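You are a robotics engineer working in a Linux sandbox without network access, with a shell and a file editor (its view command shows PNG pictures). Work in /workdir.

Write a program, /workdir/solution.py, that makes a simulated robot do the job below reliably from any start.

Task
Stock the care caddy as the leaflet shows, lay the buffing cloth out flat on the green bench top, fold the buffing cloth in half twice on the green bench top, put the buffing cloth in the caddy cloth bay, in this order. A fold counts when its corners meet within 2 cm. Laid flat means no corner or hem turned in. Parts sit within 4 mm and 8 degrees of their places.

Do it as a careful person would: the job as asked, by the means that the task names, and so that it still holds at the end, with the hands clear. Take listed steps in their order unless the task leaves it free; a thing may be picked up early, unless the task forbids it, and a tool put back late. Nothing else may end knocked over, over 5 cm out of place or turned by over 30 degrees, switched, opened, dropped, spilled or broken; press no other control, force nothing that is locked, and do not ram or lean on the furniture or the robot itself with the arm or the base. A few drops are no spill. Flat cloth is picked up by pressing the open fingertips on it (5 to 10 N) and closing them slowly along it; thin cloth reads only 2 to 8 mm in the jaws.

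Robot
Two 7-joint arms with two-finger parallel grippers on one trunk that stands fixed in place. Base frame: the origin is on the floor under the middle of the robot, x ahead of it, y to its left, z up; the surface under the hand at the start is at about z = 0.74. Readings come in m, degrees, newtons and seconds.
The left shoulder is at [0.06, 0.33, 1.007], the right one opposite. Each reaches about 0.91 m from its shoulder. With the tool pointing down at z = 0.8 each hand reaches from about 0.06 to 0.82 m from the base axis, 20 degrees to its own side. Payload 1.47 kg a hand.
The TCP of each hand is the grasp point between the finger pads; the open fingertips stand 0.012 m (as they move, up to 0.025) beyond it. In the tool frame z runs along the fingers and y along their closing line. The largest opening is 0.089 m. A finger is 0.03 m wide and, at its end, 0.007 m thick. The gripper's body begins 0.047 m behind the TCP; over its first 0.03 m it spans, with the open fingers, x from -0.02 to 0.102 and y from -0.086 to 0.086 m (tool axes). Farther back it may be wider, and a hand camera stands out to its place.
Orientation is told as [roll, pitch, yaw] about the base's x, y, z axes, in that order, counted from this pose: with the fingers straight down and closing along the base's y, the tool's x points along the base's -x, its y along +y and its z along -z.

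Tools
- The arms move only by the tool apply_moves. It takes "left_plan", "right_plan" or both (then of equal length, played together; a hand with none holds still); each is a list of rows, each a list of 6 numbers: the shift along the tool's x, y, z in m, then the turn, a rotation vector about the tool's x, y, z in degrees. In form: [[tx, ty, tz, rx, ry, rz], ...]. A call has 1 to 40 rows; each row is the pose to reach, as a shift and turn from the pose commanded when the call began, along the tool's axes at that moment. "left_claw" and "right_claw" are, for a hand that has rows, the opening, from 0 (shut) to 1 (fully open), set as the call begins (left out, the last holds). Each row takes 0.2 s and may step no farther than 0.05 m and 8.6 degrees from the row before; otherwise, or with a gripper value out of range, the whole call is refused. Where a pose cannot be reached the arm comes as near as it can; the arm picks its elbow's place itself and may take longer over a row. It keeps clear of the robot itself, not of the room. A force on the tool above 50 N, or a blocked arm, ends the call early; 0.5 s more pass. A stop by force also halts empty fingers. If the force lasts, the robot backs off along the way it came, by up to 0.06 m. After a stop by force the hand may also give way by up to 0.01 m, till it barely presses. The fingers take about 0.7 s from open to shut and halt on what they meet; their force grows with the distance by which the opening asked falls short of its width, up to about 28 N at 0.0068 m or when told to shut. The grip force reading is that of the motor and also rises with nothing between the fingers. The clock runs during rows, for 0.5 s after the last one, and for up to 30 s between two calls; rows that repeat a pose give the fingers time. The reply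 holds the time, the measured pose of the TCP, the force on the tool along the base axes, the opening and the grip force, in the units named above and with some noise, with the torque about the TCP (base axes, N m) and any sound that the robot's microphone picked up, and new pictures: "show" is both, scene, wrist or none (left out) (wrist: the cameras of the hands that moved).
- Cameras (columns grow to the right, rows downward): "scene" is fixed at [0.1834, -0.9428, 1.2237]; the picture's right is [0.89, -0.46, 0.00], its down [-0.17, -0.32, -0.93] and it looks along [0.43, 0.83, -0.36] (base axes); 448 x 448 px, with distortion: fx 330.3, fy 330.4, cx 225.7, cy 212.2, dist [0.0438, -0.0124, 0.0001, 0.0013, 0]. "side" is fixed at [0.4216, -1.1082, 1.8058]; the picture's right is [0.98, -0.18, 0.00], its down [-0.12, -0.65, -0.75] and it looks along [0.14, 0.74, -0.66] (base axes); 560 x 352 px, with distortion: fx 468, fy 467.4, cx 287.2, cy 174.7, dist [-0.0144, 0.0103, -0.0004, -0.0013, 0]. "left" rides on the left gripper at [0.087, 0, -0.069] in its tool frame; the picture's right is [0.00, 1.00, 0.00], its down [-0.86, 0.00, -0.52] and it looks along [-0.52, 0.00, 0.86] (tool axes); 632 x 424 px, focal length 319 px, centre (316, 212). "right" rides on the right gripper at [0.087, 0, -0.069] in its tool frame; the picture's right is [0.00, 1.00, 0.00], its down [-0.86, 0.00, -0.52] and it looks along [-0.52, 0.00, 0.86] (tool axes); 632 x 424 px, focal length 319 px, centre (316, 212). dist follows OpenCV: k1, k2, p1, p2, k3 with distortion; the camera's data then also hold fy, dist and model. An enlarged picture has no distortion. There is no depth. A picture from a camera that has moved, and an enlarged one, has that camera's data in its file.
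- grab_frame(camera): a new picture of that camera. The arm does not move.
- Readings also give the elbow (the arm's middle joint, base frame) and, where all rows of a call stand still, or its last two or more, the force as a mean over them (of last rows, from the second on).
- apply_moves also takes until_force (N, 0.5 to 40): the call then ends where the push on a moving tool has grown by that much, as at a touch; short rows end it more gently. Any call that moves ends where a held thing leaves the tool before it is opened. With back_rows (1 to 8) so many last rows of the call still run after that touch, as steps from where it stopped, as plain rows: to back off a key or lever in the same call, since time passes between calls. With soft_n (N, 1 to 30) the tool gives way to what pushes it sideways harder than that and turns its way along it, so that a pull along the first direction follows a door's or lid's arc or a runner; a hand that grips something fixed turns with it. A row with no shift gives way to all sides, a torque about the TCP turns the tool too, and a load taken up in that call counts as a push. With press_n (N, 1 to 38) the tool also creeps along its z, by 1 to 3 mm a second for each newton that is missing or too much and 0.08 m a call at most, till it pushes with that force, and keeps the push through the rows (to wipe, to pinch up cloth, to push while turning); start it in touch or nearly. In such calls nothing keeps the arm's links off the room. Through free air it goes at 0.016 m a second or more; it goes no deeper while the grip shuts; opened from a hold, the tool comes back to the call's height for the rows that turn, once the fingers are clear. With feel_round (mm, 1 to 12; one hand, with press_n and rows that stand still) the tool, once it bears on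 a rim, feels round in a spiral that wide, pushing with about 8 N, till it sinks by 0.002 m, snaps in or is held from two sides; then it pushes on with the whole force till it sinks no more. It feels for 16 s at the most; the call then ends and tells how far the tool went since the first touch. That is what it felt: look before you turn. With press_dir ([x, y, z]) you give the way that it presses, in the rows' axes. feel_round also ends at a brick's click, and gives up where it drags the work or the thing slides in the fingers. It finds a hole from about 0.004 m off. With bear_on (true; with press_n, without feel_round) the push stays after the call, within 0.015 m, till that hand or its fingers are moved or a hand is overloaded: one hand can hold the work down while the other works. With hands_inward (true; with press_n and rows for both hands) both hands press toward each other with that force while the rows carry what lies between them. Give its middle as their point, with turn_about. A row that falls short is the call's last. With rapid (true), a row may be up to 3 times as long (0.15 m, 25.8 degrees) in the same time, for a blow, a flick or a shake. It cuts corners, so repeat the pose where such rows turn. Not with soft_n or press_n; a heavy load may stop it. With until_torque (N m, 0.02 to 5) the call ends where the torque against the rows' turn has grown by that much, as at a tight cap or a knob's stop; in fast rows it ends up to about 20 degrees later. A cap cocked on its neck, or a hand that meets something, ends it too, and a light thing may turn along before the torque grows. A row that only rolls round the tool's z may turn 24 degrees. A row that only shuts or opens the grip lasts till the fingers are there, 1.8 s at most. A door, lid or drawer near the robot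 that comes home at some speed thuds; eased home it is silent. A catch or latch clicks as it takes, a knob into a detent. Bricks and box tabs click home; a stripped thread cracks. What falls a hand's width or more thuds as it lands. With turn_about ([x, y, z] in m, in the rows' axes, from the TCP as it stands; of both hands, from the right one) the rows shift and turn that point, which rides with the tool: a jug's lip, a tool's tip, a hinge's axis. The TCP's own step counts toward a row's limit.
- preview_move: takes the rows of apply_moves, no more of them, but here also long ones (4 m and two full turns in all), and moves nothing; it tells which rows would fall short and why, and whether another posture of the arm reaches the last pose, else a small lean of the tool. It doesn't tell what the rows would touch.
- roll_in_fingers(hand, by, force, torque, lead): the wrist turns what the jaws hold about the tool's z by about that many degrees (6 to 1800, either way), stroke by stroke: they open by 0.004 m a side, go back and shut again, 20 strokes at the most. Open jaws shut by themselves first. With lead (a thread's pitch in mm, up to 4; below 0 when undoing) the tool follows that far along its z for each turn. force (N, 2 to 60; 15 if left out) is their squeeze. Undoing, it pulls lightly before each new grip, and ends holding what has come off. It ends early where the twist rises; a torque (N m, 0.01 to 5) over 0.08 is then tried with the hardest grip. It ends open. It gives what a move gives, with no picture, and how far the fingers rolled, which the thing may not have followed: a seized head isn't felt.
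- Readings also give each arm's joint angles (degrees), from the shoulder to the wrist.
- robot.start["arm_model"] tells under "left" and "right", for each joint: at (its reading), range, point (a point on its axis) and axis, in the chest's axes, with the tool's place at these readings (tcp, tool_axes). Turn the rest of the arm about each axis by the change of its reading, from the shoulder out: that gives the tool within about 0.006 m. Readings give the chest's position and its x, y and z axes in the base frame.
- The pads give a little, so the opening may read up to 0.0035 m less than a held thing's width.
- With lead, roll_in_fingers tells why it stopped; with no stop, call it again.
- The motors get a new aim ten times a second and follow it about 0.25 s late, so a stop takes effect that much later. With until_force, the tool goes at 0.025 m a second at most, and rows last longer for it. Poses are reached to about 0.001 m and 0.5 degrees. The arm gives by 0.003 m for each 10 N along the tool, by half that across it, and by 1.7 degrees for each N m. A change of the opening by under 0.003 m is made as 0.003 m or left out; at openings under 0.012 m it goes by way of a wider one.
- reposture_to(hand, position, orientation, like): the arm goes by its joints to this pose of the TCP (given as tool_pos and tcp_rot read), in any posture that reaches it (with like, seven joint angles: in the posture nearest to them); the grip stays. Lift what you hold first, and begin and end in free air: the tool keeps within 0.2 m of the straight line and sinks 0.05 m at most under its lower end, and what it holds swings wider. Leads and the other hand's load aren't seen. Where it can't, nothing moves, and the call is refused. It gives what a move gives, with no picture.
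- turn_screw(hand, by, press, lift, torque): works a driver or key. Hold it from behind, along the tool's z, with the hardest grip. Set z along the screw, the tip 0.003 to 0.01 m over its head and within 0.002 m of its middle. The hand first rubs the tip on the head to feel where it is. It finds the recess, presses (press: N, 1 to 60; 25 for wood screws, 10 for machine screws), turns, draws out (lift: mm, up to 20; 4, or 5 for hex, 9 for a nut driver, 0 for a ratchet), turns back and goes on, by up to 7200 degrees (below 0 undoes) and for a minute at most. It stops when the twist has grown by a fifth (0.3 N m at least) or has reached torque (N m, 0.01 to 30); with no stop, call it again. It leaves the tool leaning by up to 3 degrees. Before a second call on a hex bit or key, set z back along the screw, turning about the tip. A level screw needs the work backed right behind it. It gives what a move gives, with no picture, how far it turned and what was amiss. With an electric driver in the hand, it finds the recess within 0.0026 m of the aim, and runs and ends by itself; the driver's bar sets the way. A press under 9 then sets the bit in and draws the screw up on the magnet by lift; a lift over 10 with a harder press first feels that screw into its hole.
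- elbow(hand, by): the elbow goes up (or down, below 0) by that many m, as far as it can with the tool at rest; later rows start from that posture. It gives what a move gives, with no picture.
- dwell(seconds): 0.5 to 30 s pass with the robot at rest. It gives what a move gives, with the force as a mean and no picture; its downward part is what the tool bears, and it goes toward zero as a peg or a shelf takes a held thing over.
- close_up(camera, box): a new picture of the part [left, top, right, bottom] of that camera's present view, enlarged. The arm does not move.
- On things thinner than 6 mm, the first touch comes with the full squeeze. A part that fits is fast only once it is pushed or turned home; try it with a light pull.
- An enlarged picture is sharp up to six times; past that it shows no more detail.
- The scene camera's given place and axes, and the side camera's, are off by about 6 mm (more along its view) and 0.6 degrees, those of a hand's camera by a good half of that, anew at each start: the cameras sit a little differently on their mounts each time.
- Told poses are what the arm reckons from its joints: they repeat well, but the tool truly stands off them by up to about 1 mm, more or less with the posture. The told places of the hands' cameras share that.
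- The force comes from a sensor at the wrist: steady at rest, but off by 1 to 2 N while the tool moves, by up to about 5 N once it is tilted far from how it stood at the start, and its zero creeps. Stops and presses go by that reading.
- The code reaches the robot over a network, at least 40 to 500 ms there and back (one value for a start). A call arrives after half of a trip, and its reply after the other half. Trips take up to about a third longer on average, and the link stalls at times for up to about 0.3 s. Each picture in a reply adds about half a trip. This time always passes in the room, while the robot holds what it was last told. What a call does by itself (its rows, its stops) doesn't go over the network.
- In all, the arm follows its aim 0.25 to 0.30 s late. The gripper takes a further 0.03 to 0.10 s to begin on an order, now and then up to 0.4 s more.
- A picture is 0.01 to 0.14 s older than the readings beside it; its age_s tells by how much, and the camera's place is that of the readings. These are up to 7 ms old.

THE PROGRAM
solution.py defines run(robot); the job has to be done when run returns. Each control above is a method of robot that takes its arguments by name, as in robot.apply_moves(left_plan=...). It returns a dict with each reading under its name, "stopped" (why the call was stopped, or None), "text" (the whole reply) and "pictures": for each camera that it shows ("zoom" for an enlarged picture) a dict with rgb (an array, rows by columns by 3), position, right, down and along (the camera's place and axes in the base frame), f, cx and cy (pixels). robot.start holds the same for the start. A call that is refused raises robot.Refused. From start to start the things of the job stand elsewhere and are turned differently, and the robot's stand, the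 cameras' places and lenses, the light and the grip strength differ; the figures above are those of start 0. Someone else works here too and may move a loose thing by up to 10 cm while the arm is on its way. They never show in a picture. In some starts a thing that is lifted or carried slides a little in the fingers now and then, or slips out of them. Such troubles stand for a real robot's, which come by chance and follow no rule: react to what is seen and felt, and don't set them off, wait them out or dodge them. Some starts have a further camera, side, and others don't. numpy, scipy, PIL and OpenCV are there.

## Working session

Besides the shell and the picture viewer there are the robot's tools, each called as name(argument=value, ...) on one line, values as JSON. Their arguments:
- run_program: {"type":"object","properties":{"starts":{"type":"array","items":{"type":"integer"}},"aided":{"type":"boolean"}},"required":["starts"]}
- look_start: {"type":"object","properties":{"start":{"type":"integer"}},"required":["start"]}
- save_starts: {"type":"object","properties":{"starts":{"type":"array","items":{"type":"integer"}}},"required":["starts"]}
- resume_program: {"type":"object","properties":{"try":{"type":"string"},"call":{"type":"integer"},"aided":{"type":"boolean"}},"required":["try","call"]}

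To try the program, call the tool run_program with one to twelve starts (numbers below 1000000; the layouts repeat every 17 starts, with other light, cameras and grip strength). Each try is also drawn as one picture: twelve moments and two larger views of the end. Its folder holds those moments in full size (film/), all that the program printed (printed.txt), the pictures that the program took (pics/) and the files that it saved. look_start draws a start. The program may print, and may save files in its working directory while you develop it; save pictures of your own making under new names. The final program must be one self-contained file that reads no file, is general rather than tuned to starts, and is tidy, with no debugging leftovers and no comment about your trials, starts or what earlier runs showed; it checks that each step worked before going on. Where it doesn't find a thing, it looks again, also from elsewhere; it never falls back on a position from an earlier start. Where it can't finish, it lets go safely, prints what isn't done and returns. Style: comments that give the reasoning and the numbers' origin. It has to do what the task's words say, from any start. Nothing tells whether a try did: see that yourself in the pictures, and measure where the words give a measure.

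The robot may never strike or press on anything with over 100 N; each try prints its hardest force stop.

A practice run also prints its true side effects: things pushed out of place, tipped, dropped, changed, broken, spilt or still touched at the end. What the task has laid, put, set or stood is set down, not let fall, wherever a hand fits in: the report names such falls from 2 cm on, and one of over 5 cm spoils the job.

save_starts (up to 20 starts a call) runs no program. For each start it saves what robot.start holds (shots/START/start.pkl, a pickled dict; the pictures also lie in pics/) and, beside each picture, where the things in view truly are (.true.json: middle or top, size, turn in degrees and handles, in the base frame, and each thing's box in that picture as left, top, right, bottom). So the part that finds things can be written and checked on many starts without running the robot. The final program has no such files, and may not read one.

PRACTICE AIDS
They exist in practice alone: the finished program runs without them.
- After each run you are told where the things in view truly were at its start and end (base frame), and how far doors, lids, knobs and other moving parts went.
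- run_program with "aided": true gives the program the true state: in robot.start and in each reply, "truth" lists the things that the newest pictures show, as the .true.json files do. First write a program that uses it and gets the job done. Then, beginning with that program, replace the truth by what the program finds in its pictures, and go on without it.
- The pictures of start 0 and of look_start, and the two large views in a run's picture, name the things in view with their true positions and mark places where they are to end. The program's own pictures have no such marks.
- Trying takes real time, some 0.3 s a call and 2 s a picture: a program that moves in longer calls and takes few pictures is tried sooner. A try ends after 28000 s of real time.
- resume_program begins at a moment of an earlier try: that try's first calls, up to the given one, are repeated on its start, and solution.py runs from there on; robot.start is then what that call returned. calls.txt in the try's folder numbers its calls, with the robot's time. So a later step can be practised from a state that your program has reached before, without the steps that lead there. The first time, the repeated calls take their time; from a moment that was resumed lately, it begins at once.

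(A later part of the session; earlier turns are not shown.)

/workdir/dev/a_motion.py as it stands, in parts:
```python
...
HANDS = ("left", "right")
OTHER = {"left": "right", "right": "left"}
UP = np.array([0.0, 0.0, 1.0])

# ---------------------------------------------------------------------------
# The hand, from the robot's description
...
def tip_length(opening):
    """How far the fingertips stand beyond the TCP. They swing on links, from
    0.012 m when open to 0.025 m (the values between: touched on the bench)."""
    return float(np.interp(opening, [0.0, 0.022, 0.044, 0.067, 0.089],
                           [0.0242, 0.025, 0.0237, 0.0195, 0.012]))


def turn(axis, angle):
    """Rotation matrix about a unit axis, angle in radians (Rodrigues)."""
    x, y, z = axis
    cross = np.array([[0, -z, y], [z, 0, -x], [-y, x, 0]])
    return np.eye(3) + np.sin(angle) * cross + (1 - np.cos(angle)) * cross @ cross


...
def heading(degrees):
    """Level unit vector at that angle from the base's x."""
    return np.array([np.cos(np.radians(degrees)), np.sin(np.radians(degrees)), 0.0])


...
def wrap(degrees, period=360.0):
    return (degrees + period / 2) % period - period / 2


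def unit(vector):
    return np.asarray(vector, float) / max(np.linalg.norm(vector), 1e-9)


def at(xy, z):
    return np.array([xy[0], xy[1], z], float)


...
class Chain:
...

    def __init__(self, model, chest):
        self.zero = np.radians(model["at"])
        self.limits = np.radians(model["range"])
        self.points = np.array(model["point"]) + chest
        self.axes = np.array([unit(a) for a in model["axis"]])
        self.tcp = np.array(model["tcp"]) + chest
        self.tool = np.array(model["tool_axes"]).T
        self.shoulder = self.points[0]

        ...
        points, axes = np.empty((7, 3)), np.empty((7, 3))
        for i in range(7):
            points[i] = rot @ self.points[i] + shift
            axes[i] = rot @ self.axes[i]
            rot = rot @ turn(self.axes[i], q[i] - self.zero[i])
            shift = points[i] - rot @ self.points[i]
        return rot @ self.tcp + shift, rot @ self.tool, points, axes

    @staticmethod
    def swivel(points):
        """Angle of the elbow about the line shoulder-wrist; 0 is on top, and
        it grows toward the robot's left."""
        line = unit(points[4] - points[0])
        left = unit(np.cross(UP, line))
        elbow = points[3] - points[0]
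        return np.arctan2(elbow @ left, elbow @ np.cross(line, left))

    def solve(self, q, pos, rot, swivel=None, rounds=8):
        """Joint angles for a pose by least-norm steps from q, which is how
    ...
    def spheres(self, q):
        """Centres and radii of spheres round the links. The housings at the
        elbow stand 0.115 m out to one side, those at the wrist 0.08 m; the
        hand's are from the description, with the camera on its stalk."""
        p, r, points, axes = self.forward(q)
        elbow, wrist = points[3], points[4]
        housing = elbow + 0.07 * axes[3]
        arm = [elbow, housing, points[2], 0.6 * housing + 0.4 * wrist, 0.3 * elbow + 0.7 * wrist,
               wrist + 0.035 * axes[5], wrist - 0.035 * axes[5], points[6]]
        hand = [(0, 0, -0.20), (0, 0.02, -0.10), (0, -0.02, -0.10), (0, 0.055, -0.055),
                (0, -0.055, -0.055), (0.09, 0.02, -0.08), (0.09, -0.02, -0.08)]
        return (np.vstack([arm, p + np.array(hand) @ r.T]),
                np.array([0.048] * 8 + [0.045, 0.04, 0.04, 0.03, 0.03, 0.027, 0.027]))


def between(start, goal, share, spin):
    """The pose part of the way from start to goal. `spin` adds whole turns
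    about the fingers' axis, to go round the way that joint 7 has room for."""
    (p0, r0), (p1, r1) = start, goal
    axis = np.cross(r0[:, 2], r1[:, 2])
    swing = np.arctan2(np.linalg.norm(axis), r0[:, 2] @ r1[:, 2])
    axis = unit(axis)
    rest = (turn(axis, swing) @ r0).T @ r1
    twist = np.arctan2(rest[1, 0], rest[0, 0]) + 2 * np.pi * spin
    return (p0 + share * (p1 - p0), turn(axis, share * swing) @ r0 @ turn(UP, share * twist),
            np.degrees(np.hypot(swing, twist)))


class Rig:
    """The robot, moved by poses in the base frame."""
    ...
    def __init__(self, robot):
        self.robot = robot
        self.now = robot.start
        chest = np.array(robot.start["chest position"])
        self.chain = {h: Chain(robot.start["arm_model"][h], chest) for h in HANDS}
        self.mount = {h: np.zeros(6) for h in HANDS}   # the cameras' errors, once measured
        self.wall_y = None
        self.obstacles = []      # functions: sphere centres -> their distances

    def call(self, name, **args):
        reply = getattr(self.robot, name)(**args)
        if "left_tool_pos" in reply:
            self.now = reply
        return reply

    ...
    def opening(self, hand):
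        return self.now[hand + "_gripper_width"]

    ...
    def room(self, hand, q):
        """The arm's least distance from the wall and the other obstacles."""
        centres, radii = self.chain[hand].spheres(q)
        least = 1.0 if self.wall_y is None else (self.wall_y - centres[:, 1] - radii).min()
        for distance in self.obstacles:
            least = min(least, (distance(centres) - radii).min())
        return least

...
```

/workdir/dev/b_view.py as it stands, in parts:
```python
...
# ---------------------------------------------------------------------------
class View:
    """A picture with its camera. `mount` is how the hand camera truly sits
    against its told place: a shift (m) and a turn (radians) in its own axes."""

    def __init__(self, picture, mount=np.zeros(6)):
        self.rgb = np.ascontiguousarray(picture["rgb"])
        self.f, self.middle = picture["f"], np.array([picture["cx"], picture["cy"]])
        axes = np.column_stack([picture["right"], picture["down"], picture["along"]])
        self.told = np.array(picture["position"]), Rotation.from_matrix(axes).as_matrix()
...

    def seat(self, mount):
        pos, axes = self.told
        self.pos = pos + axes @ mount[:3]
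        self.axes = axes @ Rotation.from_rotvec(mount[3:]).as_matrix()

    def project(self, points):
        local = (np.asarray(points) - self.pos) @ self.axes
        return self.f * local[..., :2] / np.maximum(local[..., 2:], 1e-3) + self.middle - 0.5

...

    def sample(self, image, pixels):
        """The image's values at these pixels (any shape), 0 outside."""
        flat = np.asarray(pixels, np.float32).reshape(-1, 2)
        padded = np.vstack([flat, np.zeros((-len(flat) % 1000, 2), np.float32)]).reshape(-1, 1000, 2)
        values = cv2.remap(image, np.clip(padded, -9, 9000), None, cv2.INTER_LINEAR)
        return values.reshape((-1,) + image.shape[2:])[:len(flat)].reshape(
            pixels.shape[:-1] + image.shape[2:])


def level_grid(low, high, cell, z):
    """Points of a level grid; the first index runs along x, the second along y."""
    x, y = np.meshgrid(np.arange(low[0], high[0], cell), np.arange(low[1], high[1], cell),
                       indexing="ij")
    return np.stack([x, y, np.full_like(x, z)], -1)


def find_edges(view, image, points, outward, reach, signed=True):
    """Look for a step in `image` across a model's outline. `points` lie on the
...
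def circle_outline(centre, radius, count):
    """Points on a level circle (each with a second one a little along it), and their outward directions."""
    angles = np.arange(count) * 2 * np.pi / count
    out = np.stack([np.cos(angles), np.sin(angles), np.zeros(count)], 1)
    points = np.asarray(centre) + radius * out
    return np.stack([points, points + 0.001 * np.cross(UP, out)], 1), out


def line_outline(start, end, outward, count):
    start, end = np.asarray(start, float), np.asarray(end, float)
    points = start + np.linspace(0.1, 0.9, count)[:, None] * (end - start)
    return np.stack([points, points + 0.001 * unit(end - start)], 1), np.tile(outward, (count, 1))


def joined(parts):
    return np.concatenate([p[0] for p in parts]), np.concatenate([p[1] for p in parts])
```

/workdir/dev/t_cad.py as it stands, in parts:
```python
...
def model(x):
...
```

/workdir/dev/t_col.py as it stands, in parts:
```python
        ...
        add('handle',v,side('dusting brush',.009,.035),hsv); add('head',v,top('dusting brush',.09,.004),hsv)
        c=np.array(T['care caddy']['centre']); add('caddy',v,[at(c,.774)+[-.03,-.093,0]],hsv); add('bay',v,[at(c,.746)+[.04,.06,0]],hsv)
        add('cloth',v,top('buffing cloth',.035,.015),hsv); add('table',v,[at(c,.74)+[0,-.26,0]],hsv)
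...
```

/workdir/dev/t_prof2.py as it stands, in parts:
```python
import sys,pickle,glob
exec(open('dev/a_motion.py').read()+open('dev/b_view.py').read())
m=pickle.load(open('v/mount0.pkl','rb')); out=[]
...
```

View /workdir/v/c.png

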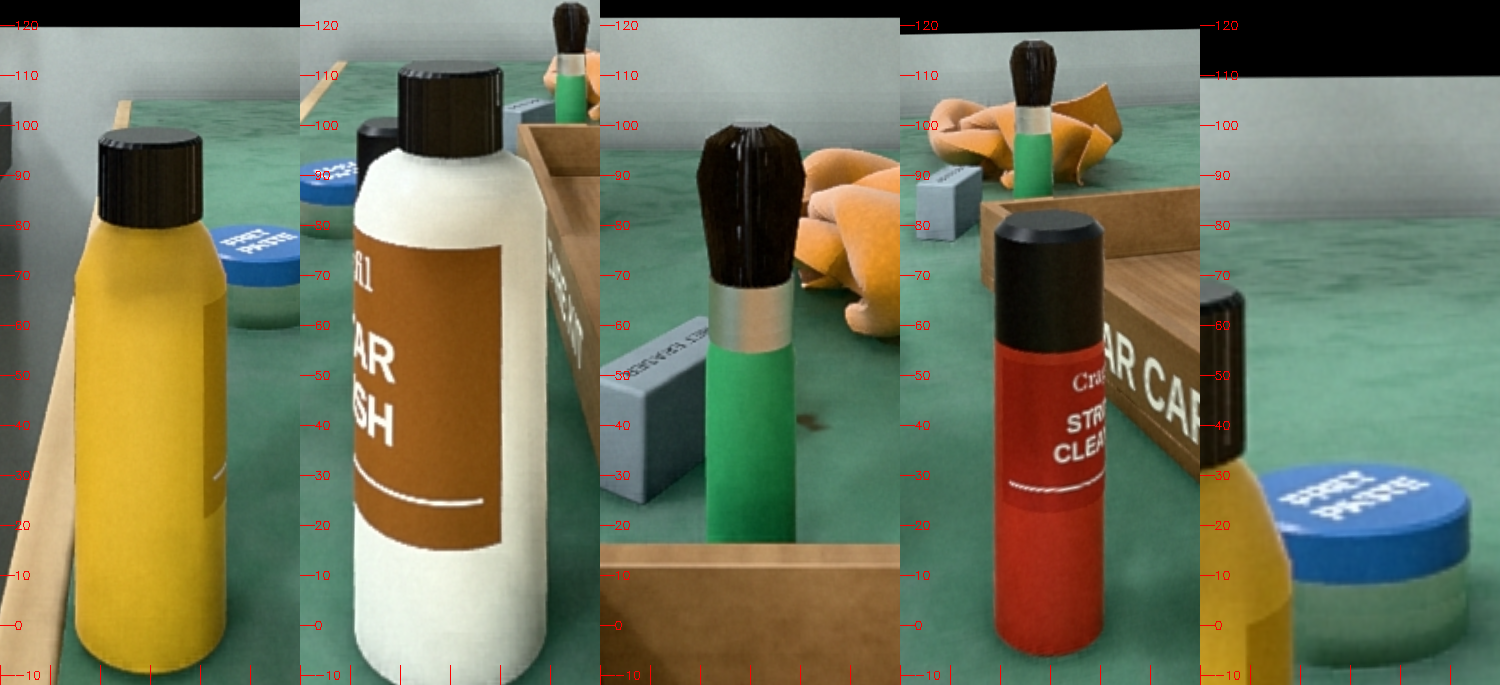

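View /workdir/v/b.png

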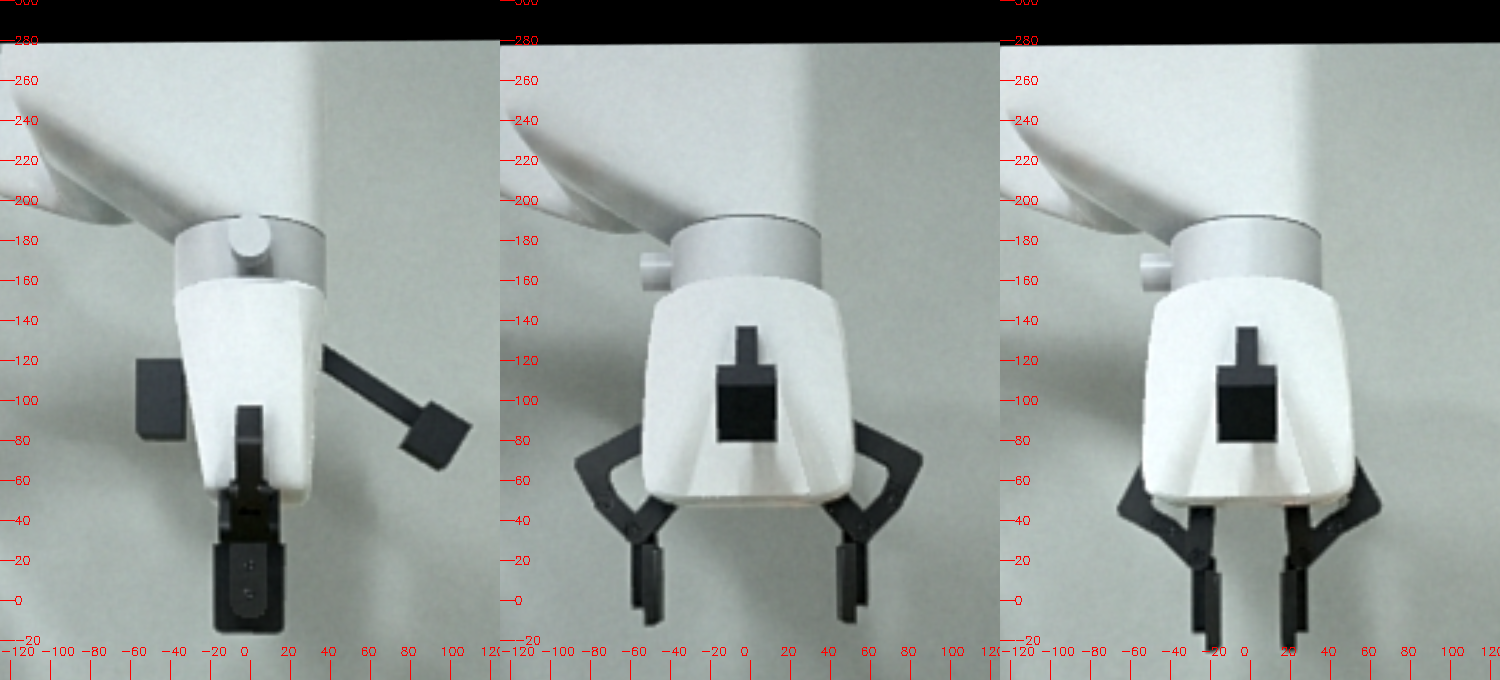

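```bash
cd /workdir && python3 - <<'E'
import re
s=open('dev/a_motion.py').read()
s=s.replace('''def turn(axis, angle):''','''def hand_boxes(opening):
    """The hand as boxes (two corners each, tool frame), measured in pictures
    of one hand taken by the other. The first ten are the fingers and their links."""
    tip, pad = tip_length(opening), opening / 2
    finger = [(0.0, 0.008, 0.008), (0.008, 0.040, 0.014), (0.040, 0.052, 0.024),
              (0.052, 0.064, 0.033), (0.064, 0.095, 0.044)]     # from and to (behind the tip), thickness
    boxes = [[(-0.016, side * pad, tip - end), (0.016, side * (pad + thick), tip - start)]
             for side in (1, -1) for start, end, thick in finger]
    boxes += [[(-0.024, -0.053, -0.100), (0.030, 0.053, -0.047)],     # body
              [(-0.038, -0.053, -0.190), (0.038, 0.053, -0.100)],
              [(-0.058, -0.016, -0.122), (-0.030, 0.016, -0.080)],    # box on its back
              [(0.030, -0.006, -0.130), (0.075, 0.006, -0.090)],      # the camera and its stalk
              [(0.073, -0.016, -0.100), (0.112, 0.016, -0.063)]]
    return np.array(boxes)


def box_points(box, spacing):
    """Points on a box's faces, corners included, at most `spacing` apart."""
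    counts = np.ceil(np.abs(box[1] - box[0]) / spacing).astype(int) + 1
    index = np.indices(counts).reshape(3, -1).T
    index = index[((index == 0) | (index == counts - 1)).any(1)]
    return box[0] + index / (counts - 1) * (box[1] - box[0])


def hand_points(opening, spacing=0.011):
    return np.vstack([box_points(box, spacing) for box in hand_boxes(opening)])


class Block:
    """An obstacle: a box whose upright edges are rounded by `radius`, so also a cylinder."""

    def __init__(self, centre, axes, half, radius=0.0):
        self.centre, self.axes, self.half, self.radius = centre, axes, np.array(half), radius

    def distance(self, points):
        beyond = np.maximum(np.abs((points - self.centre) @ self.axes) - self.half, 0)
        sideways = np.maximum(np.hypot(beyond[..., 0], beyond[..., 1]) - self.radius, 0)
        return np.hypot(sideways, beyond[..., 2])


def turn(axis, angle):''')
s=s.replace('''        """Centres and radii of spheres round the links. The housings at the
        elbow stand 0.115 m out to one side, those at the wrist 0.08 m; the
        hand's are from the description, with the camera on its stalk."""''','''        """Centres and radii of spheres round the links and on the hand. The
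        housings at the elbow stand 0.115 m out to one side, those at the wrist 0.08 m."""''')
a=s.index("        hand = [(0, 0, -0.20)"); b=s.index("def between")
s=s[:a]+'''        return (np.vstack([arm, p - 0.21 * r[:, 2], p + self.HAND @ r.T]),
                np.r_[np.full(9, 0.048), np.zeros(len(self.HAND))])


'''+s[b:]
s=s.replace('''    def __init__(self, model, chest):
''','''    HAND = hand_points(0.06, spacing=0.035)

    def __init__(self, model, chest):
''')
s=s.replace("self.obstacles = []      # functions: sphere centres -> their distances","self.obstacles = []      # Blocks that the whole arm keeps off")
s=s.replace('''        for distance in self.obstacles:
            least = min(least, (distance(centres) - radii).min())''','''        for block in self.obstacles:
            least = min(least, (block.distance(centres) - radii).min())''')
s=s.replace('''UP = np.array([0.0, 0.0, 1.0])
''','''UP = np.array([0.0, 0.0, 1.0])
BENCH = 0.74                                # height of the bench top, as given
''')
open('dev/a_motion.py','w').write(s)

s=open('dev/b_view.py').read()
a=s.index('class View'); b=s.index('    def seat')
s=s[:a]+'''# Hue (degrees), saturation, and brightness as a multiple of the green top's
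# in the same camera. Measured on the things, and widened for colour casts.
PAINTS = {
    "green": ((110, 182), (0.20, 0.62), (0.25, 1.9)),
    "wood": ((18, 42), (0.36, 0.72), (0.45, 2.4)),
    "orange": ((16, 40), (0.62, 1.00), (0.55, 9.0)),
    "yellow": ((38, 62), (0.55, 1.00), (0.70, 9.0)),
    "red": ((-15, 19), (0.62, 1.00), (0.45, 9.0)),
    "blue": ((198, 235), (0.40, 1.00), (0.55, 9.0)),
    "emerald": ((125, 165), (0.56, 1.00), (0.45, 2.2)),
    "grey": ((-30, 330), (0.00, 0.27), (0.62, 2.0)),
    "white": ((-30, 330), (0.00, 0.19), (1.05, 9.0)),
    "black": ((-30, 330), (0.00, 1.00), (0.00, 0.56)),
}


class View:
    """A picture with its camera. `mount` is how the hand camera truly sits
    against its told place: a shift (m) and a turn (radians) in its own axes.
    `light` is the green top's brightness in this camera, if already known."""

    def __init__(self, picture, mount=np.zeros(6), light=None):
        self.rgb = np.ascontiguousarray(picture["rgb"])
        self.f, self.middle = picture["f"], np.array([picture["cx"], picture["cy"]])
        axes = np.column_stack([picture["right"], picture["down"], picture["along"]])
        self.told = np.array(picture["position"]), Rotation.from_matrix(axes).as_matrix()
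        self.seat(mount)
        self.smooth = cv2.GaussianBlur(self.rgb.astype(np.float32), (0, 0), 0.8)   # against the grain
        self.hue, self.saturation, value = cv2.split(cv2.cvtColor(self.smooth / 255, cv2.COLOR_RGB2HSV))
        self.hue[self.hue > 330] -= 360
        if light is None:
            green = (self.hue > 120) & (self.hue < 180) & (self.saturation > 0.25) & (value > 0.15)
            light = np.median(value[green]) if green.mean() > 0.02 else 0.45
        self.light, self.value = light, value / light
        self.free = np.ones(value.shape, np.float32)       # 0 where the hand hides the room
        self.painted = {}

    def paint(self, name):
        """1 where the picture has that colour, else 0."""
        if name not in self.painted:
            mask = self.free > 0
            for channel, (low, high) in zip((self.hue, self.saturation, self.value), PAINTS[name]):
                mask &= (channel >= low) & (channel <= high)
            self.painted[name] = mask.astype(np.float32)
        return self.painted[name]

    def without(self, bodies, margin=3, base=None):
        """A copy of `free` (or base) with these convex point sets blotted out."""
        mask = (self.free if base is None else base).copy()
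        for points in bodies:
            points = points[(points - self.pos) @ self.axes[:, 2] > 0.005]
            if len(points) > 2:
                hull = cv2.convexHull(np.clip(self.project(points), -5000, 5000).round().astype(np.int32))
                cv2.fillConvexPoly(mask, hull, 0)
                if margin:
                    cv2.polylines(mask, [hull], True, 0, 2 * margin)
        return mask

'''+s[b:]
a=s.index('def level_grid')
s=s[:a]+'''def hand_view(rig, hand, reply=None):
    """A new picture of that hand's camera (or the reply's), with the fingers blotted out."""
    reply = reply or rig.call("grab_frame", camera=hand)
    view = View(reply["pictures"][hand], rig.mount[hand], rig.light.get(hand))
    rig.light[hand] = view.light
    pos, rot = rig.pose(hand)
    fingers = [pos + box_points(box, 0.02) @ rot.T for box in hand_boxes(rig.opening(hand))[:10]]
    # Until the camera's mount is measured, the fingers may stand 12 px off.
    view.free = view.without(fingers, margin=4 if rig.mount[hand].any() else 14)
    return view


def climb(score, start, steps, rounds=3):
    """Local search for the best score; `score` takes many rows of parameters at once."""
    offsets = np.indices([3] * len(start)).reshape(len(start), -1).T - 1
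    offsets = offsets[np.argsort(np.abs(offsets).sum(1))]      # staying put wins a tie
    best, steps = np.array(start, float), np.array(steps, float)
    while rounds:
        values = score(best + offsets * steps)
        best = best + offsets[np.argmax(values)] * steps
        if np.argmax(values) == 0:
            steps, rounds = steps / 2, rounds - 1
    return best, float(values.max())


def placed(poses, local):
    """Local points put at many level poses (rows of x, y, yaw in radians)."""
    poses = np.asarray(poses, np.float32)
    local = np.asarray(local, np.float32)
    cos, sin = np.cos(poses[..., 2:]), np.sin(poses[..., 2:])
    x = poses[..., :1] + cos * local[:, 0] - sin * local[:, 1]
    y = poses[..., 1:2] + sin * local[:, 0] + cos * local[:, 1]
    return np.stack([x, y, np.broadcast_to(local[:, 2], x.shape)], -1)


def share(view, image, points, least=0.25):
    """For each row of points, the mean of `image` over those in sight; too
    few in sight count as that many, which lowers the result."""
    pixels = view.project(points)
    seen = view.sample(view.free, pixels)
    return (view.sample(image, pixels) * seen).sum(-1) / np.maximum(seen.sum(-1), least * seen.shape[-1])


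'''+s[a:]
s=s.replace('''    def sample(self, image, pixels):
        """The image's values at these pixels (any shape), 0 outside."""''','''    @staticmethod
    def sample(image, pixels):
        """The image's values at these pixels (any shape), 0 outside."""''')
open('dev/b_view.py','w').write(s)
s=open('dev/a_motion.py').read()
s=s.replace('''        self.wall_y = None
''','''        self.light = {}                                # how bright the green top is in each
        self.wall_y = None
''')
open('dev/a_motion.py','w').write(s)
E
cat > dev/c_find.py <<'E'


# ---------------------------------------------------------------------------
# The bench and what stands on it. All sizes were measured in close pictures.
# ---------------------------------------------------------------------------
REACHED = ((0.10, -0.75), (1.00, 0.90))     # the part of the bench that is searched: x, y from and to


def green_edges(views):
    """Front edge (x) and left edge (y) of the green top; a wall stands on the
    left one. None for an edge that no picture shows."""
    cell = 0.005
    grid = level_grid(*REACHED, cell, BENCH)
    green, seen = np.zeros(grid.shape[:2], bool), np.zeros(grid.shape[:2], bool)
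    for view in views:
        pixels = view.project(grid)
        green |= view.sample(view.paint("green"), pixels) > 0.5
        seen |= view.sample(view.free, pixels) > 0.5
    green = ndimage.binary_opening(green, iterations=3)

    def last_green(green, seen):
        # Only lines count that are still in sight 0.03 m past their last green.
        ends = [np.flatnonzero(row)[-1] for row in green if row.sum() > 20]
        rows = [row for row, g in zip(seen, green) if g.sum() > 20]
        ends = [end for end, row in zip(ends, rows) if end + 6 < len(row) and row[end:end + 7].all()]
        return np.percentile(ends, 80) if len(ends) > 10 else None

    left, front = last_green(green, seen), last_green(green[::-1].T, seen[::-1].T)
    return (None if front is None else grid[-1, 0, 0] - front * cell,
            None if left is None else grid[0, 0, 1] + left * cell)


def level_poses(points, yaws):
    return np.array([(x, y, np.radians(yaw)) for x, y in points[:, :2] for yaw in yaws]).reshape(-1, 3)


def best_pose(score, poses, steps, tries=4):
    """Score all poses, and climb on from the best few."""
    if not len(poses):
        return None, 0.0
    values = np.concatenate([score(poses[i:i + 4000]) for i in range(0, len(poses), 4000)])
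    return max((climb(score, poses[i], steps) for i in np.argsort(-values)[:tries]), key=lambda r: r[1])


class Leaflet:
    """The leaflet, an A3 board that leans back. It is only an obstacle here;
    its pose is that of the middle of its foot, x pointing behind it."""

    WIDTH, LENGTH, LEAN = 0.42, 0.297, np.radians(27.0)
    SLOPE = np.array([np.sin(LEAN), 0.0, np.cos(LEAN)])

    @classmethod
    def spots(cls, across, up):
        return np.array([at((0, a), BENCH) + u * cls.SLOPE for a in across for u in up])

    @classmethod
    def find(cls, views):
        """Its blank margins are white, and what shows round its foot is not."""
        edge, along = cls.WIDTH / 2, np.linspace(-0.2, 0.2, 17)
        white = [cls.spots(along, [0.008]), cls.spots(along[::2], [0.05, 0.1]),
                 cls.spots([edge - 0.006, 0.006 - edge], np.linspace(0.01, 0.15, 6))]
        around = [cls.spots(along, [0.0]) - (0.008, 0, 0),
                  np.array([(x, s * (edge + 0.014), BENCH) for x in (0.0, 0.01, 0.02) for s in (1, -1)])]

        def score(poses):
            total = 0
            for view in views:
                paper = view.paint("white")
                inside = [share(view, paper, placed(poses, p), 0.5) for p in white]
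                outside = [share(view, view.free - paper, placed(poses, p), 0.5) for p in around]
                total += inside[0] * outside[0] * (1 + inside[1] + inside[2] + outside[1]) / 4
            return total

        grid = level_grid((0.4, -0.5), (1.0, 0.7), 0.008, BENCH)[:, ::3].reshape(-1, 3)
        near = np.zeros(len(grid), bool)
        for view in views:
            rim = cv2.morphologyEx(view.paint("white"), cv2.MORPH_GRADIENT, np.ones((5, 5)))
            near |= view.sample(rim, view.project(grid)) > 0
        pose, value = best_pose(score, level_poses(grid[near], range(-45, 46, 3)), (0.004, 0.016, 0.03))
        return (pose, value) if value > 0.5 else (None, value)

    @classmethod
    def blocks(cls, pose):
        """The board and the prop behind it, which stands 0.193 m deep."""
        axes, foot = turn(UP, pose[2]), at(pose, BENCH)
        board = Block(foot + axes @ cls.SLOPE * cls.LENGTH / 2, axes @ turn((0, 1, 0), cls.LEAN),
                      (0.003, cls.WIDTH / 2 + 0.005, cls.LENGTH / 2))
        prop = Block(foot + axes @ (0.145, 0, 0.09), axes, (0.05, cls.WIDTH / 2, 0.09))
        return [board, prop]


class Caddy:
    """The caddy. Its own x runs from its lettered front to its back, its y
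    from the pockets to the cloth bay; the pose is x, y and yaw of its middle."""

    HALF, TOP = (0.100, 0.166), BENCH + 0.034
    BAY, BAY_HALF, BAY_FLOOR = (0.0, 0.066), 0.094, BENCH + 0.006
    ROUND = {"polish": (0.066, -0.128, 0.020), "oil": (0.066, -0.060, 0.016),      # x, y, radius
             "paste": (0.000, -0.128, 0.025), "strings": (0.004, -0.060, 0.012),
             "brush": (-0.060, -0.058, 0.010)}
    SLOT = (-0.066, -0.126, 0.011, 0.026)                                          # x, y, half sides

    def __init__(self, pose):
        self.pose = np.array(pose, float)

    def point(self, xy, z):
        return at(self.pose[:2], z) + self.axes() @ at(xy, 0)

    def axes(self):
        return turn(UP, self.pose[2])

    def block(self):
        return Block(self.point((0, 0), BENCH), self.axes(), (*self.HALF, self.TOP - BENCH))

    @classmethod
    def rectangle(cls, x, y, a, b, spacing):
        sides = []
        for s in (1, -1):
            sides.append(line_outline((x + s * a, y - b, cls.TOP), (x + s * a, y + b, cls.TOP),
                                      (s, 0, 0), int(2 * b / spacing)))
            sides.append(line_outline((x - a, y + s * b, cls.TOP), (x + a, y + s * b, cls.TOP),
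                                      (0, s, 0), int(2 * a / spacing)))
        return joined(sides)

    @classmethod
    def rims(cls, filled=()):
        """Outlines of the empty pockets and of the bay's side toward them."""
        rims = [circle_outline((x, y, cls.TOP), r, 36)
                for name, (x, y, r) in cls.ROUND.items() if name not in filled]
        if "eraser" not in filled:
            rims.append(cls.rectangle(*cls.SLOT, 0.0035))
        y = cls.BAY[1] - cls.BAY_HALF
        return joined(rims + [line_outline((-0.09, y, cls.TOP), (0.09, y, cls.TOP), (0, -1, 0), 24)])

    @classmethod
    def find(cls, views, near=None):
        """A wooden oblong with something else round it, and dark pockets at one end."""
        outline, outward = cls.rectangle(0, 0, *cls.HALF, 0.03)
        inner, outer = outline[:, 0] - 0.006 * outward, outline[:, 0] + 0.008 * outward
        rims, away = cls.rims()
        rims, away = rims[::5, 0], away[::5]

        def score(poses):
            total = 0
            for view in views:
                wood = view.paint("wood")
                # Beside a face that looks toward the camera, the foot is the outline.
                eye = placed(np.c_[np.zeros((len(poses), 2)), -poses[:, 2]], [(1, 0, 0), (0, 1, 0)])
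                eye = np.einsum("nk,nkj->nj", view.pos[:2] - poses[:, :2], eye)
                facing = eye @ outward.T > (outline[:, 0] * outward).sum(1)
                beside = placed(poses, outer)
                beside[..., 2][facing] = BENCH
                bright = np.minimum(view.value, 2)
                total += (share(view, wood, placed(poses, inner), 0.6)
                          * share(view, view.free - wood, beside, 0.6)
                          + share(view, bright, placed(poses, rims + 0.004 * away), 0.6)
                          - share(view, bright, placed(poses, rims - 0.005 * away), 0.6))
            return total

        grid = level_grid(*REACHED, 0.012, cls.TOP).reshape(-1, 3)
        if near is not None:
            grid = grid[np.linalg.norm(grid[:, :2] - near, axis=1) < 0.13]
        patch = grid[:, None] + circle_outline((0, 0, 0), 0.065, 12)[0][:, 0]
        wooden = np.max([share(v, v.paint("wood"), patch, 0.6) for v in views], 0) > 0.7
        pose, value = best_pose(score, level_poses(grid[wooden], range(0, 360, 6)), (0.006, 0.006, 0.05), 8)
        return cls(pose) if value > 0.6 else None

    def fit(self, views, masks=None, filled=(), mount=None, fixed=False):
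        """Fit the pose to the edges in these views of one camera; given a
        `mount`, that is fitted too (with `fixed`, alone) and returned.
        self.misfit is then the share of the edges that do not lie on the model."""
        rims, sides = self.rims(filled), self.rectangle(0, 0, *self.HALF, 0.007)
        local, outward = joined([rims, sides])
        count = len(rims[0])
        known = np.r_[self.pose, np.zeros(6) if mount is None else mount]
        loose = np.r_[[not fixed] * 3, [mount is not None] * 6]
        # The given errors of a hand camera, 3.5 mm and 0.35 degrees, hold the mount in bounds.
        weight = np.r_[np.zeros(3), np.full(3, 1 / 0.0035), np.full(3, 1 / np.radians(0.35))]

        def arrange(values):
            known[loose] = values
            self.pose = known[:3].copy()
            if mount is not None:
                for view in views:
                    view.seat(known[3:])
            return self.point((0, 0), 0) + local @ self.axes().T

        for reach in (8, 4, 2):
            points, out = arrange(known[loose]), outward @ self.axes().T
            edges, expected = [], 0
            for view, mask in zip(views, masks or [v.free for v in views]):
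                # Pockets are darker than the top; the bench is greener than the wood.
                red, green = view.smooth[..., 0].copy(), view.smooth[..., 1]
                found, normals, strength = map(np.concatenate, zip(
                    find_edges(view, red, points[:count], out[:count], reach),
                    find_edges(view, green - red, points[count:], out[count:], reach)))
                usable = view.sample(mask, view.project(points[:, 0])) > 0.99
                usable[count:] &= ((view.pos - points[count:, 0]) * out[count:]).sum(1) < -0.005
                edges.append((found, normals, usable & (strength > 9 * view.light)))
                expected += usable.sum()

            def misses(values):
                points = arrange(values)[:, 0]
                return np.concatenate([((v.project(points) - found) * normals).sum(1)[usable]
                                       for v, (found, normals, usable) in zip(views, edges)]
                                      + [(known * weight)[loose]])

            result = optimize.least_squares(misses, known[loose], loss="cauchy", f_scale=reach / 6,
                                            x_scale=0.001, max_nfev=30)
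            arrange(result.x)
        self.misfit = 1 - (np.abs(result.fun[:-loose.sum()]) < 0.7).sum() / max(expected, 60)
        return known[3:]


class Shape:
    """A part's surface. `profile` runs from the middle of the foot to that of
    the top: height (mm), radius (mm), and the paint up to the next entry (None:
    not to be relied on). With `core` the section is an oblong, that much larger."""

    def __init__(self, profile, core=(0.0, 0.0)):
        heights, radii, paints = zip(*profile)
        self.core, self.radius, self.height = np.array(core), max(radii) / 1000, max(heights) / 1000
        if any(core):
            ring = np.array([(x, y) for x, y in zip([1] * 12 + list(np.linspace(1, -1, 7)[:-1]),
                                                    list(np.linspace(-1, 1, 13)[:-1]) + [1] * 6)])
            ring = np.vstack([ring, -ring])
            rings = [ring * (self.core * (r > 0) + r / 1000) for r in radii]
        else:
            ring = circle_outline((0, 0, 0), 1, 48)[1][:, :2]
            rings = [ring * r / 1000 for r in radii]
        self.mesh = np.array([np.c_[ring, np.full(len(ring), z / 1000)] for ring, z in zip(rings, heights)])
        low, high = self.mesh[:-1], self.mesh[1:]
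        low_next, high_next = np.roll(low, -1, 1), np.roll(high, -1, 1)
        normals = np.cross(high_next - low, high - low_next)
        areas = np.linalg.norm(normals, axis=2)
        self.normals = normals / areas[..., None]
        self.middles = (low + high + low_next + high_next) / 4
        self.paints = paints[:-1]
        # Spots spread over each paint, and a halo 5 mm off the outline from every side.
        random = np.random.default_rng(0)
        self.spots = {}
        for paint in dict.fromkeys(p for p in self.paints if p):
            chance = (areas * np.array([p == paint for p in self.paints])[:, None]).ravel()
            faces = np.unravel_index(random.choice(chance.size, 100, p=chance / chance.sum()), areas.shape)
            rise = random.uniform(0.15, 0.85, (100, 1))
            self.spots[paint] = low[faces] + rise * (high - low)[faces], self.normals[faces]
        self.main = next(iter(self.spots))
        ways = random.normal(size=(160, 3)) * (1, 1, 0.6)
        ways /= np.linalg.norm(ways, axis=1, keepdims=True)
        corners = self.mesh.reshape(-1, 3)
        self.halo = corners[np.argmax(ways @ corners.T, 1)] + 0.005 * ways, ways

    def block(self, foot, axes):
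        return Block(foot + axes[:, 2] * self.height / 2, axes, (*self.core, self.height / 2), self.radius)

    def bodies(self, foot, axes):
        """The convex pieces between the profile's entries, in the base frame."""
        mesh = foot + self.mesh[:, ::2] @ axes.T
        return [mesh[i:i + 2].reshape(-1, 3) for i in range(len(mesh) - 1)]

    def likeness(self, view, feet, axes, mask, above=0.0):
        """How well the picture shows the part at each of these feet: 1 when all
        paints are in their places and the main one stops at the outline.
        Only what lies higher than `above` on the part is looked at."""
        def look(points, normals):
            keep = points[:, 2] >= above
            points = (feet[:, None] + points[keep] @ axes.T).astype(np.float32)
            toward = view.pos - points
            facing = (toward * (normals[keep] @ axes.T)).sum(-1) / np.linalg.norm(toward, axis=-1)
            pixels = view.project(points)
            return pixels, facing, view.sample(mask, pixels)

        matches = []
        for paint, spots in self.spots.items():
            pixels, facing, seen = look(*spots)
            weight = np.maximum(facing, 0)
            hits = (view.sample(view.paint(paint), pixels) * weight * seen).sum(1)
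            matches.append(hits / np.maximum((weight * np.maximum(seen, 0.4)).sum(1), 1.5))
        pixels, facing, seen = look(*self.halo)
        weight = (np.abs(facing) < 0.25) * seen
        spill = (view.sample(view.paint(self.main), pixels) * weight).sum(1) / np.maximum(weight.sum(1), 3)
        return np.prod(matches, 0) ** (1 / len(matches)) * (1 - spill)

    def outline(self, view, foot, axes, mask):
        """The edges that this view shows of the part: its outline and the
        borders between its paints. In the part's frame, as find_edges wants them."""
        eye = (view.pos - foot) @ axes
        front = ((eye - self.middles) * self.normals).sum(2) > 0
        distance = np.linalg.norm(self.middles.mean(1) - eye, axis=1)
        bodies = self.bodies(foot, axes)
        edges = []
        for i, paint in enumerate(self.paints):
            low, high = self.mesh[i], self.mesh[i + 1]
            pairs = []
            for j in np.flatnonzero(front[i] != np.roll(front[i], 1)):
                length = np.linalg.norm(high[j] - low[j])
                pairs += [(low[j] + s / length * (high[j] - low[j]), high[j] - low[j])
                          for s in np.arange(0.001, length - 0.0005, 0.002)]
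            if i:
                border = front[i] & front[i - 1] & (paint != self.paints[i - 1]) & bool(paint or i < 3)
                after = np.roll(low, -1, 0)
                pairs += [((low[j] + after[j]) / 2, after[j] - low[j])
                          for j in np.flatnonzero((front[i] != front[i - 1]) | border)]
            if pairs:
                points = np.array([(p, p + 0.001 * unit(d)) for p, d in pairs])
                nearer = [b for k, b in enumerate(bodies) if distance[k] < distance[i] and abs(k - i + 0.5) > 1]
                # Eroding what is hidden keeps edges that merely touch a nearer piece.
                free = cv2.dilate(view.without(nearer, 0, np.ones_like(mask)), np.ones((3, 3))) * mask
                edges.append(points[view.sample(free, view.project(foot + points[:, 0] @ axes.T)) > 0.9])
        return np.concatenate(edges)

    def fit(self, view, pose_of, start, mask, above=0.0, reaches=(5, 2.5), prior=0.0):
        """Fit parameters (m, or radians times 0.03 m) so that the edges at the
        pose pose_of(parameters) lie on the picture's. Also gives the share that do."""
        values, start = np.array(start, float), np.array(start, float)
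        for reach in reaches:
            foot, axes = pose_of(values)
            local = self.outline(view, foot, axes, mask)
            local = local[local[:, 0, 2] >= above]
            if len(local) < 12:
                return values, 0.0
            found, normals, strength = find_edges(view, view.smooth, foot + local @ axes.T,
                                                  np.zeros(3), reach, signed=False)
            usable = strength > 14 * view.light

            def misses(values):
                foot, axes = pose_of(values)
                miss = ((view.project(foot + local[:, 0] @ axes.T) - found) * normals).sum(1)
                return np.r_[miss[usable], prior * (values - start)]

            result = optimize.least_squares(misses, values, loss="cauchy", f_scale=reach / 4,
                                            x_scale=0.001, max_nfev=30)
            values = result.x
        return values, (np.abs(result.fun[:-len(values)]) < 1.2).sum() / len(local)


class Part:
    """A thing for the caddy. `depth` is its pocket's, `hold` the height on it
    that the fingertips reach down to. `pose` is its foot and axes, once seen."""

    def __init__(self, key, name, depth, hold, profile, core=(0.0, 0.0)):
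        self.key, self.name, self.depth, self.hold = key, name, depth, hold
        self.shape = Shape(profile, core)
        self.round = not any(core)
        self.pose, self.seated = None, False

    def seat(self, caddy):
        xy = Caddy.ROUND[self.key][:2] if self.round else Caddy.SLOT[:2]
        return caddy.point(xy, Caddy.TOP - self.depth), caddy.axes()

    def block(self):
        return self.shape.block(*self.pose)

    def search(self, view, mask, points):
        """The likeliest standing pose at one of these points, and its likeness."""
        shape = self.shape
        middle = shape.spots[shape.main][0][:, 2].mean()
        blot = cv2.dilate(view.paint(shape.main) * mask, np.ones((7, 7)))
        points = points[view.sample(blot, view.project(points + middle * UP)) > 0.5]
        if not len(points):
            return None, 0.0
        yaws = np.radians([0.0] if self.round else np.arange(0, 180, 15))
        values = np.array([shape.likeness(view, points, turn(UP, yaw), mask) for yaw in yaws])
        k, i = np.unravel_index(np.argmax(values), values.shape)
        z = points[i, 2]

        def score(rows):
            return np.array([shape.likeness(view, at(r, z)[None], turn(UP, yaws[k] + r[2:].sum()), mask)[0]
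                             for r in rows])

        size = 2 if self.round else 3
        best, value = climb(score, [*points[i, :2], 0.0][:size], (0.002, 0.002, 0.1)[:size], 2)
        return (at(best, z), turn(UP, yaws[k] + best[2:].sum())), value

    def refine(self, view, mask, pose):
        """The pose, shifted and turned on its level till the edges fit."""
        foot, axes = pose

        def pose_of(values):
            return foot + at(values, 0), turn(UP, values[2:].sum() / 0.03) @ axes

        values, agreed = self.shape.fit(view, pose_of, np.zeros(2 if self.round else 3), mask)
        return pose_of(values), agreed


def leaflet_steps():
    """The parts, in the leaflet's three steps. Each stands upright in the pocket with its name."""
    polish = Part("polish", "guitar polish bottle", 0.028, 0.050, [
        (0, 0, "white"), (0, 18.6, "white"), (1, 19, "white"), (20, 19, None), (80, 19, "white"),
        (84, 19, "white"), (91, 16, "white"), (96, 10.5, "black"), (112, 10.5, "black"), (112, 0, None)])
    oil = Part("oil", "lemon oil bottle", 0.028, 0.042, [
        (0, 0, "yellow"), (0, 14.6, "yellow"), (1, 15, "yellow"), (70, 15, "yellow"),
        (82, 10.5, "black"), (98, 10.5, "black"), (98, 0, None)])
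    tin = Part("paste", "fret paste tin", 0.014, 0.016, [
        (0, 0, None), (0, 23.5, None), (15, 23.5, "blue"), (15.1, 24, "blue"), (26, 24, "blue"),
        (26, 17, None), (26, 0, None)])
    stick = Part("strings", "string cleaner stick", 0.028, 0.038, [
        (0, 0, "red"), (0, 11, "red"), (57, 11, "black"), (79, 11, "black"), (81, 9, "black"), (81, 0, None)])
    eraser = Part("eraser", "fret eraser", 0.014, 0.016, [
        (0, 0, "grey"), (0, 1, "grey"), (28, 1, "grey"), (28, 0, None)], core=(0.009, 0.024))
    brush = Part("brush", "dusting brush", 0.028, 0.033, [
        (0, 0, "emerald"), (0, 9, "emerald"), (56, 9, None), (69, 8.3, "black"), (89, 10.8, "black"),
        (97, 8.5, "black"), (100, 5, "black"), (100, 0, None)])
    return [[polish, oil], [tin, stick], [eraser, brush]]
E
cat > dev/ld.py <<'E'
import sys,pickle,glob,json,time
exec(''.join(open(f'/workdir/dev/{n}.py').read() for n in ('a_motion','b_view','c_find')))
np.set_printoptions(precision=2,suppress=True,linewidth=170)
class FakeRobot: pass
def shot(s):
    d=pickle.load(open(f'/workdir/shots/{s}/start.pkl','rb')); T={}
    for f in glob.glob(f'/workdir/shots/{s}/pics/*.true.json'):
        for t in json.load(open(f))['things']: T[t['name']]=t
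    r=FakeRobot(); r.start=d; g=Rig(r)
    return g,[hand_view(g,h,d) for h in HANDS],T
E
cat > dev/t_find.py <<'E'
exec(open('dev/ld.py').read())
for s in range(17):
    g,V,T=shot(s); t0=time.time()
    fr,le=green_edges(V); m=T['green bench top']['top']
    c=Caddy.find(V); t1=time.time(); L,lv=Leaflet.find(V); t2=time.time()
    tc=np.array(T['care caddy']['centre'][:2])
    print(s,'front',None if fr is None else round((fr-m[0]+.3995)*1e3),'wall',None if le is None else round((le-m[1]-.442)*1e3),'caddy',tc,None if c is None else ((c.pose[:2]-tc)*1e3,round(wrap(np.degrees(c.pose[2])),1)),'leaf',None if L is None else (L[:2]-tc,round(np.degrees(L[2]))),round(lv,2),T.get('care kit leaflet') and (np.array(T['care kit leaflet']['centre'][:2])-.0965*heading(T['care kit leaflet']['yaw']+90)[:2]-tc,T['care kit leaflet']['yaw']+90),round(t1-t0,1),round(t2-t1,1))
E
python3 dev/t_find.py
```

```text
0 front 12 wall 13 caddy [ 0.53 -0.2 ] (array([-1.5,  2.5]), np.float64(0.3)) leaf (array([0.23, 0.08]), 14) 1.66 None 0.3 0.1
1 front 3 wall 3 caddy [ 0.63 -0.2 ] (array([-2.5, -0.5]), np.float64(-0.4)) leaf (array([0.2, 0.2]), 22) 1.09 None 0.2 0.1
2 front 8 wall 8 caddy [ 0.58 -0.2 ] (array([-0.5,  5.5]), np.float64(-0.7)) leaf (array([0.21, 0.18]), -9) 1.85 None 0.3 0.1
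3 front 33 wall 3 caddy [ 0.53 -0.2 ] (array([-0., -2.]), np.float64(-0.7)) leaf (array([0.22, 0.13]), -16) 1.81 None 0.3 0.1
4 front 28 wall 8 caddy [ 0.53 -0.2 ] (array([-6. ,  2.5]), np.float64(0.0)) leaf (array([0.23, 0.12]), 21) 1.7 None 0.5 0.1
5 front 108 wall 8 caddy [ 0.53 -0.15] (array([-4.5,  2. ]), np.float64(-0.3)) leaf (array([0.21, 0.18]), -1) 1.09 (array([0.21, 0.05]), 0.0) 0.2 0.1
6 front 8 wall 13 caddy [ 0.63 -0.2 ] (array([ 0.5, -8. ]), np.float64(0.0)) leaf (array([0.22, 0.18]), 12) 1.59 None 0.2 0.1
7 front 68 wall 3 caddy [ 0.53 -0.1 ] (array([-1.5, -7.5]), np.float64(-0.7)) leaf (array([0.21, 0.04]), -1) 1.24 (array([0.21, 0.05]), 1.0) 0.5 0.1
8 front None wall 3 caddy [ 0.58 -0.15] (array([-8.,  2.]), np.float64(0.3)) leaf (array([0.13, 0.04]), -2) 1.53 (array([0.13, 0.03]), -4.0) 0.2 0.1
9 front None wall -2 caddy [ 0.53 -0.2 ] (array([-4.5,  2.5]), np.float64(0.0)) leaf (array([0.16, 0.09]), 7) 1.03 (array([0.18, 0.03]), 6.0) 0.4 0.1
10 front 13 wall 13 caddy [ 0.68 -0.2 ] (array([ 4.5, -0.5]), np.float64(-0.4)) leaf (array([0.2 , 0.06]), 13) 0.86 None 0.2 0.1
11 front 51 wall 13 caddy [ 0.63 -0.1 ] (array([-7.,  0.]), np.float64(-0.7)) leaf (array([0.21, 0.18]), 14) 1.33 None 0.3 0.1
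12 front 113 wall 13 caddy [ 0.53 -0.  ] (array([-1.5,  0.5]), np.float64(0.0)) leaf (array([0.19, 0.07]), 18) 1.7 (array([0.19, 0.06]), 20.0) 0.2 0.1
13 front 13 wall 3 caddy [ 0.63 -0.1 ] (array([0.5, 0. ]), np.float64(-1.0)) leaf (array([0.19, 0.09]), 3) 1.5 None 0.3 0.1
14 front 3 wall 18 caddy [ 0.68 -0.2 ] (array([-7.5, -0.5]), np.float64(1.0)) leaf (array([0.18, 0.19]), -7) 1.63 None 0.2 0.1
15 front 123 wall 18 caddy [ 0.48 -0.15] (array([ 0.5, -5.5]), np.float64(-0.3)) leaf (array([0.17, 0.18]), 6) 1.75 (array([0.17, 0.19]), 5.0) 0.4 0.1
16 front 8 wall 8 caddy [ 0.68 -0.2 ] (array([-3.,  1.]), np.float64(0.0)) leaf (array([0.22, 0.19]), 3) 1.63 None 0.2 0.1
```

```bash
cd /workdir && sed -i 's/np.percentile(ends, 80)/np.median(ends)/' dev/c_find.py && cat > dev/t_item.py <<'E'
exec(open('dev/ld.py').read())
parts=sum(leaflet_steps(),[])
for s in range(17):
    g,V,T=shot(s); t0=time.time()
    c=Caddy.find(V); L,lv=Leaflet.find(V)
    G=level_grid(*REACHED,0.004,BENCH).reshape(-1,3)
    G=G[c.block().distance(G)>0.008]
    line=f'{s:2} '
    for p in parts:
        tc=at(T[p.name]['centre'],BENCH)
        for v in V:
            pose,val=p.search(v,v.free,G)
            u=v.project([tc,tc+UP*p.shape.height]); vis=v.sample(v.free,u).sum()
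            e=999 if pose is None else np.linalg.norm(pose[0]-tc)*1e3
            line+=f'{val:.2f}{"*" if e<14 else ("!" if vis>1.5 else " ")} '
        line+='| '
    print(line,round(time.time()-t0,1))
E
python3 dev/t_item.py
```

```text
 0 0.51  0.85* | 0.00  0.89* | 0.28* 1.00* | 0.00  0.89* | 1.00! 1.00! | 0.92* 0.90* |  4.9
 1 0.57  0.90* | 0.07  0.97* | 0.92* 0.99* | 0.00  0.88* | 1.00! 1.00  | 0.79* 0.90* |  3.6
 2 0.29  0.82* | 0.94* 0.90* | 0.08  0.98* | 0.00  0.87* | 1.00! 1.00! | 0.83* 0.59* |  5.3
 3 0.32  0.24  | 0.72* 0.81* | 0.98* 0.23  | 0.00  0.67* | 1.00  1.00! | 0.75* 0.88* |  4.1
 4 0.18  0.83* | 0.95* 0.23  | 0.92* 0.98* | 0.00  0.56! | 1.00  0.99! | 0.80* 0.93* |  3.5
 5 0.66  0.19  | 0.13  0.60! | 0.25  0.88* | 0.00  0.34  | 1.00! 1.00! | 0.63  0.77* |  2.6
 6 0.55  0.83* | 0.10  0.33  | 0.99* 0.25  | 0.00  0.53  | 1.00  1.00! | 0.93* 0.51  |  2.6
 7 0.21  0.74* | 0.13  0.17  | 0.99* 0.26  | 0.00  0.37  | 1.00! 1.00  | 0.85* 0.17  |  4.4
 8 0.27  0.87* | 0.66! 0.94* | 0.87* 1.00* | 0.00  0.86* | 1.00  1.00* | 0.77* 0.92* |  3.8
 9 0.25  0.30  | 0.00  0.86* | 0.92* 0.95* | 0.00  0.63* | 1.00  1.00! | 0.08  0.33* |  3.6
10 0.58  0.93* | 0.17  0.93* | 0.97* 0.98* | 0.00  0.85* | 1.00  1.00! | 0.64* 0.82* |  4.2
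11 0.56  0.78* | 0.09  0.86* | 1.00* 0.97* | 0.00  0.85* | 1.00  1.00! | 0.85* 0.84* |  4.4
12 0.29  0.67  | 0.08  0.42! | 0.05  0.26  | 0.00  0.56  | 1.00  1.00  | 0.94! 0.98  |  3.8
13 0.20  0.85* | 0.05  0.95* | 0.97* 0.97* | 0.00  0.84* | 1.00  1.00! | 0.86* 0.92* |  3.8
14 0.19  0.85* | 0.00  0.95* | 1.00* 1.00* | 0.00  0.85* | 1.00  1.00! | 0.89* 0.88* |  4.0
15 0.44  0.66* | 0.13  0.22  | 0.09  0.66* | 0.00  0.59  | 1.00  1.00  | 0.79* 0.91* |  4.4
16 0.24  0.87* | 0.83* 0.86* | 0.99* 1.00* | 0.77* 0.91* | 1.00! 1.00! | 0.89* 0.92* |  4.6
```

```bash
cd /workdir && cat > dev/t_item2.py <<'E'
exec(open('dev/ld.py').read())
parts=sum(leaflet_steps(),[]); out=[]
for s in (0,4,5,8,12,15):
    g,V,T=shot(s)
    c=Caddy.find(V); L,lv=Leaflet.find(V)
    G=level_grid(*REACHED,0.004,BENCH).reshape(-1,3)
    G=G[c.block().distance(G)>0.008]
    for v in V:
        im=v.rgb[:,:,::-1].copy(); im[v.free==0]//=2
        for p in parts:
            pose,val=p.search(v,v.free,G)
            if val<0.4: continue
            for b in p.shape.bodies(*pose): cv2.polylines(im,[cv2.convexHull(v.project(b).astype(np.int32))],True,(255,0,255))
            cv2.putText(im,f'{p.key} {val:.2f}',tuple(v.project(pose[0]).astype(int).tolist()),0,0.5,(0,0,255),2)
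        out.append(cv2.resize(im,(500,336),interpolation=cv2.INTER_AREA))
cv2.imwrite('v/a.png',np.vstack([np.hstack(out[k:k+3]) for k in range(0,12,3)]))
E
python3 dev/t_item2.py
```

```text
(no output)
```

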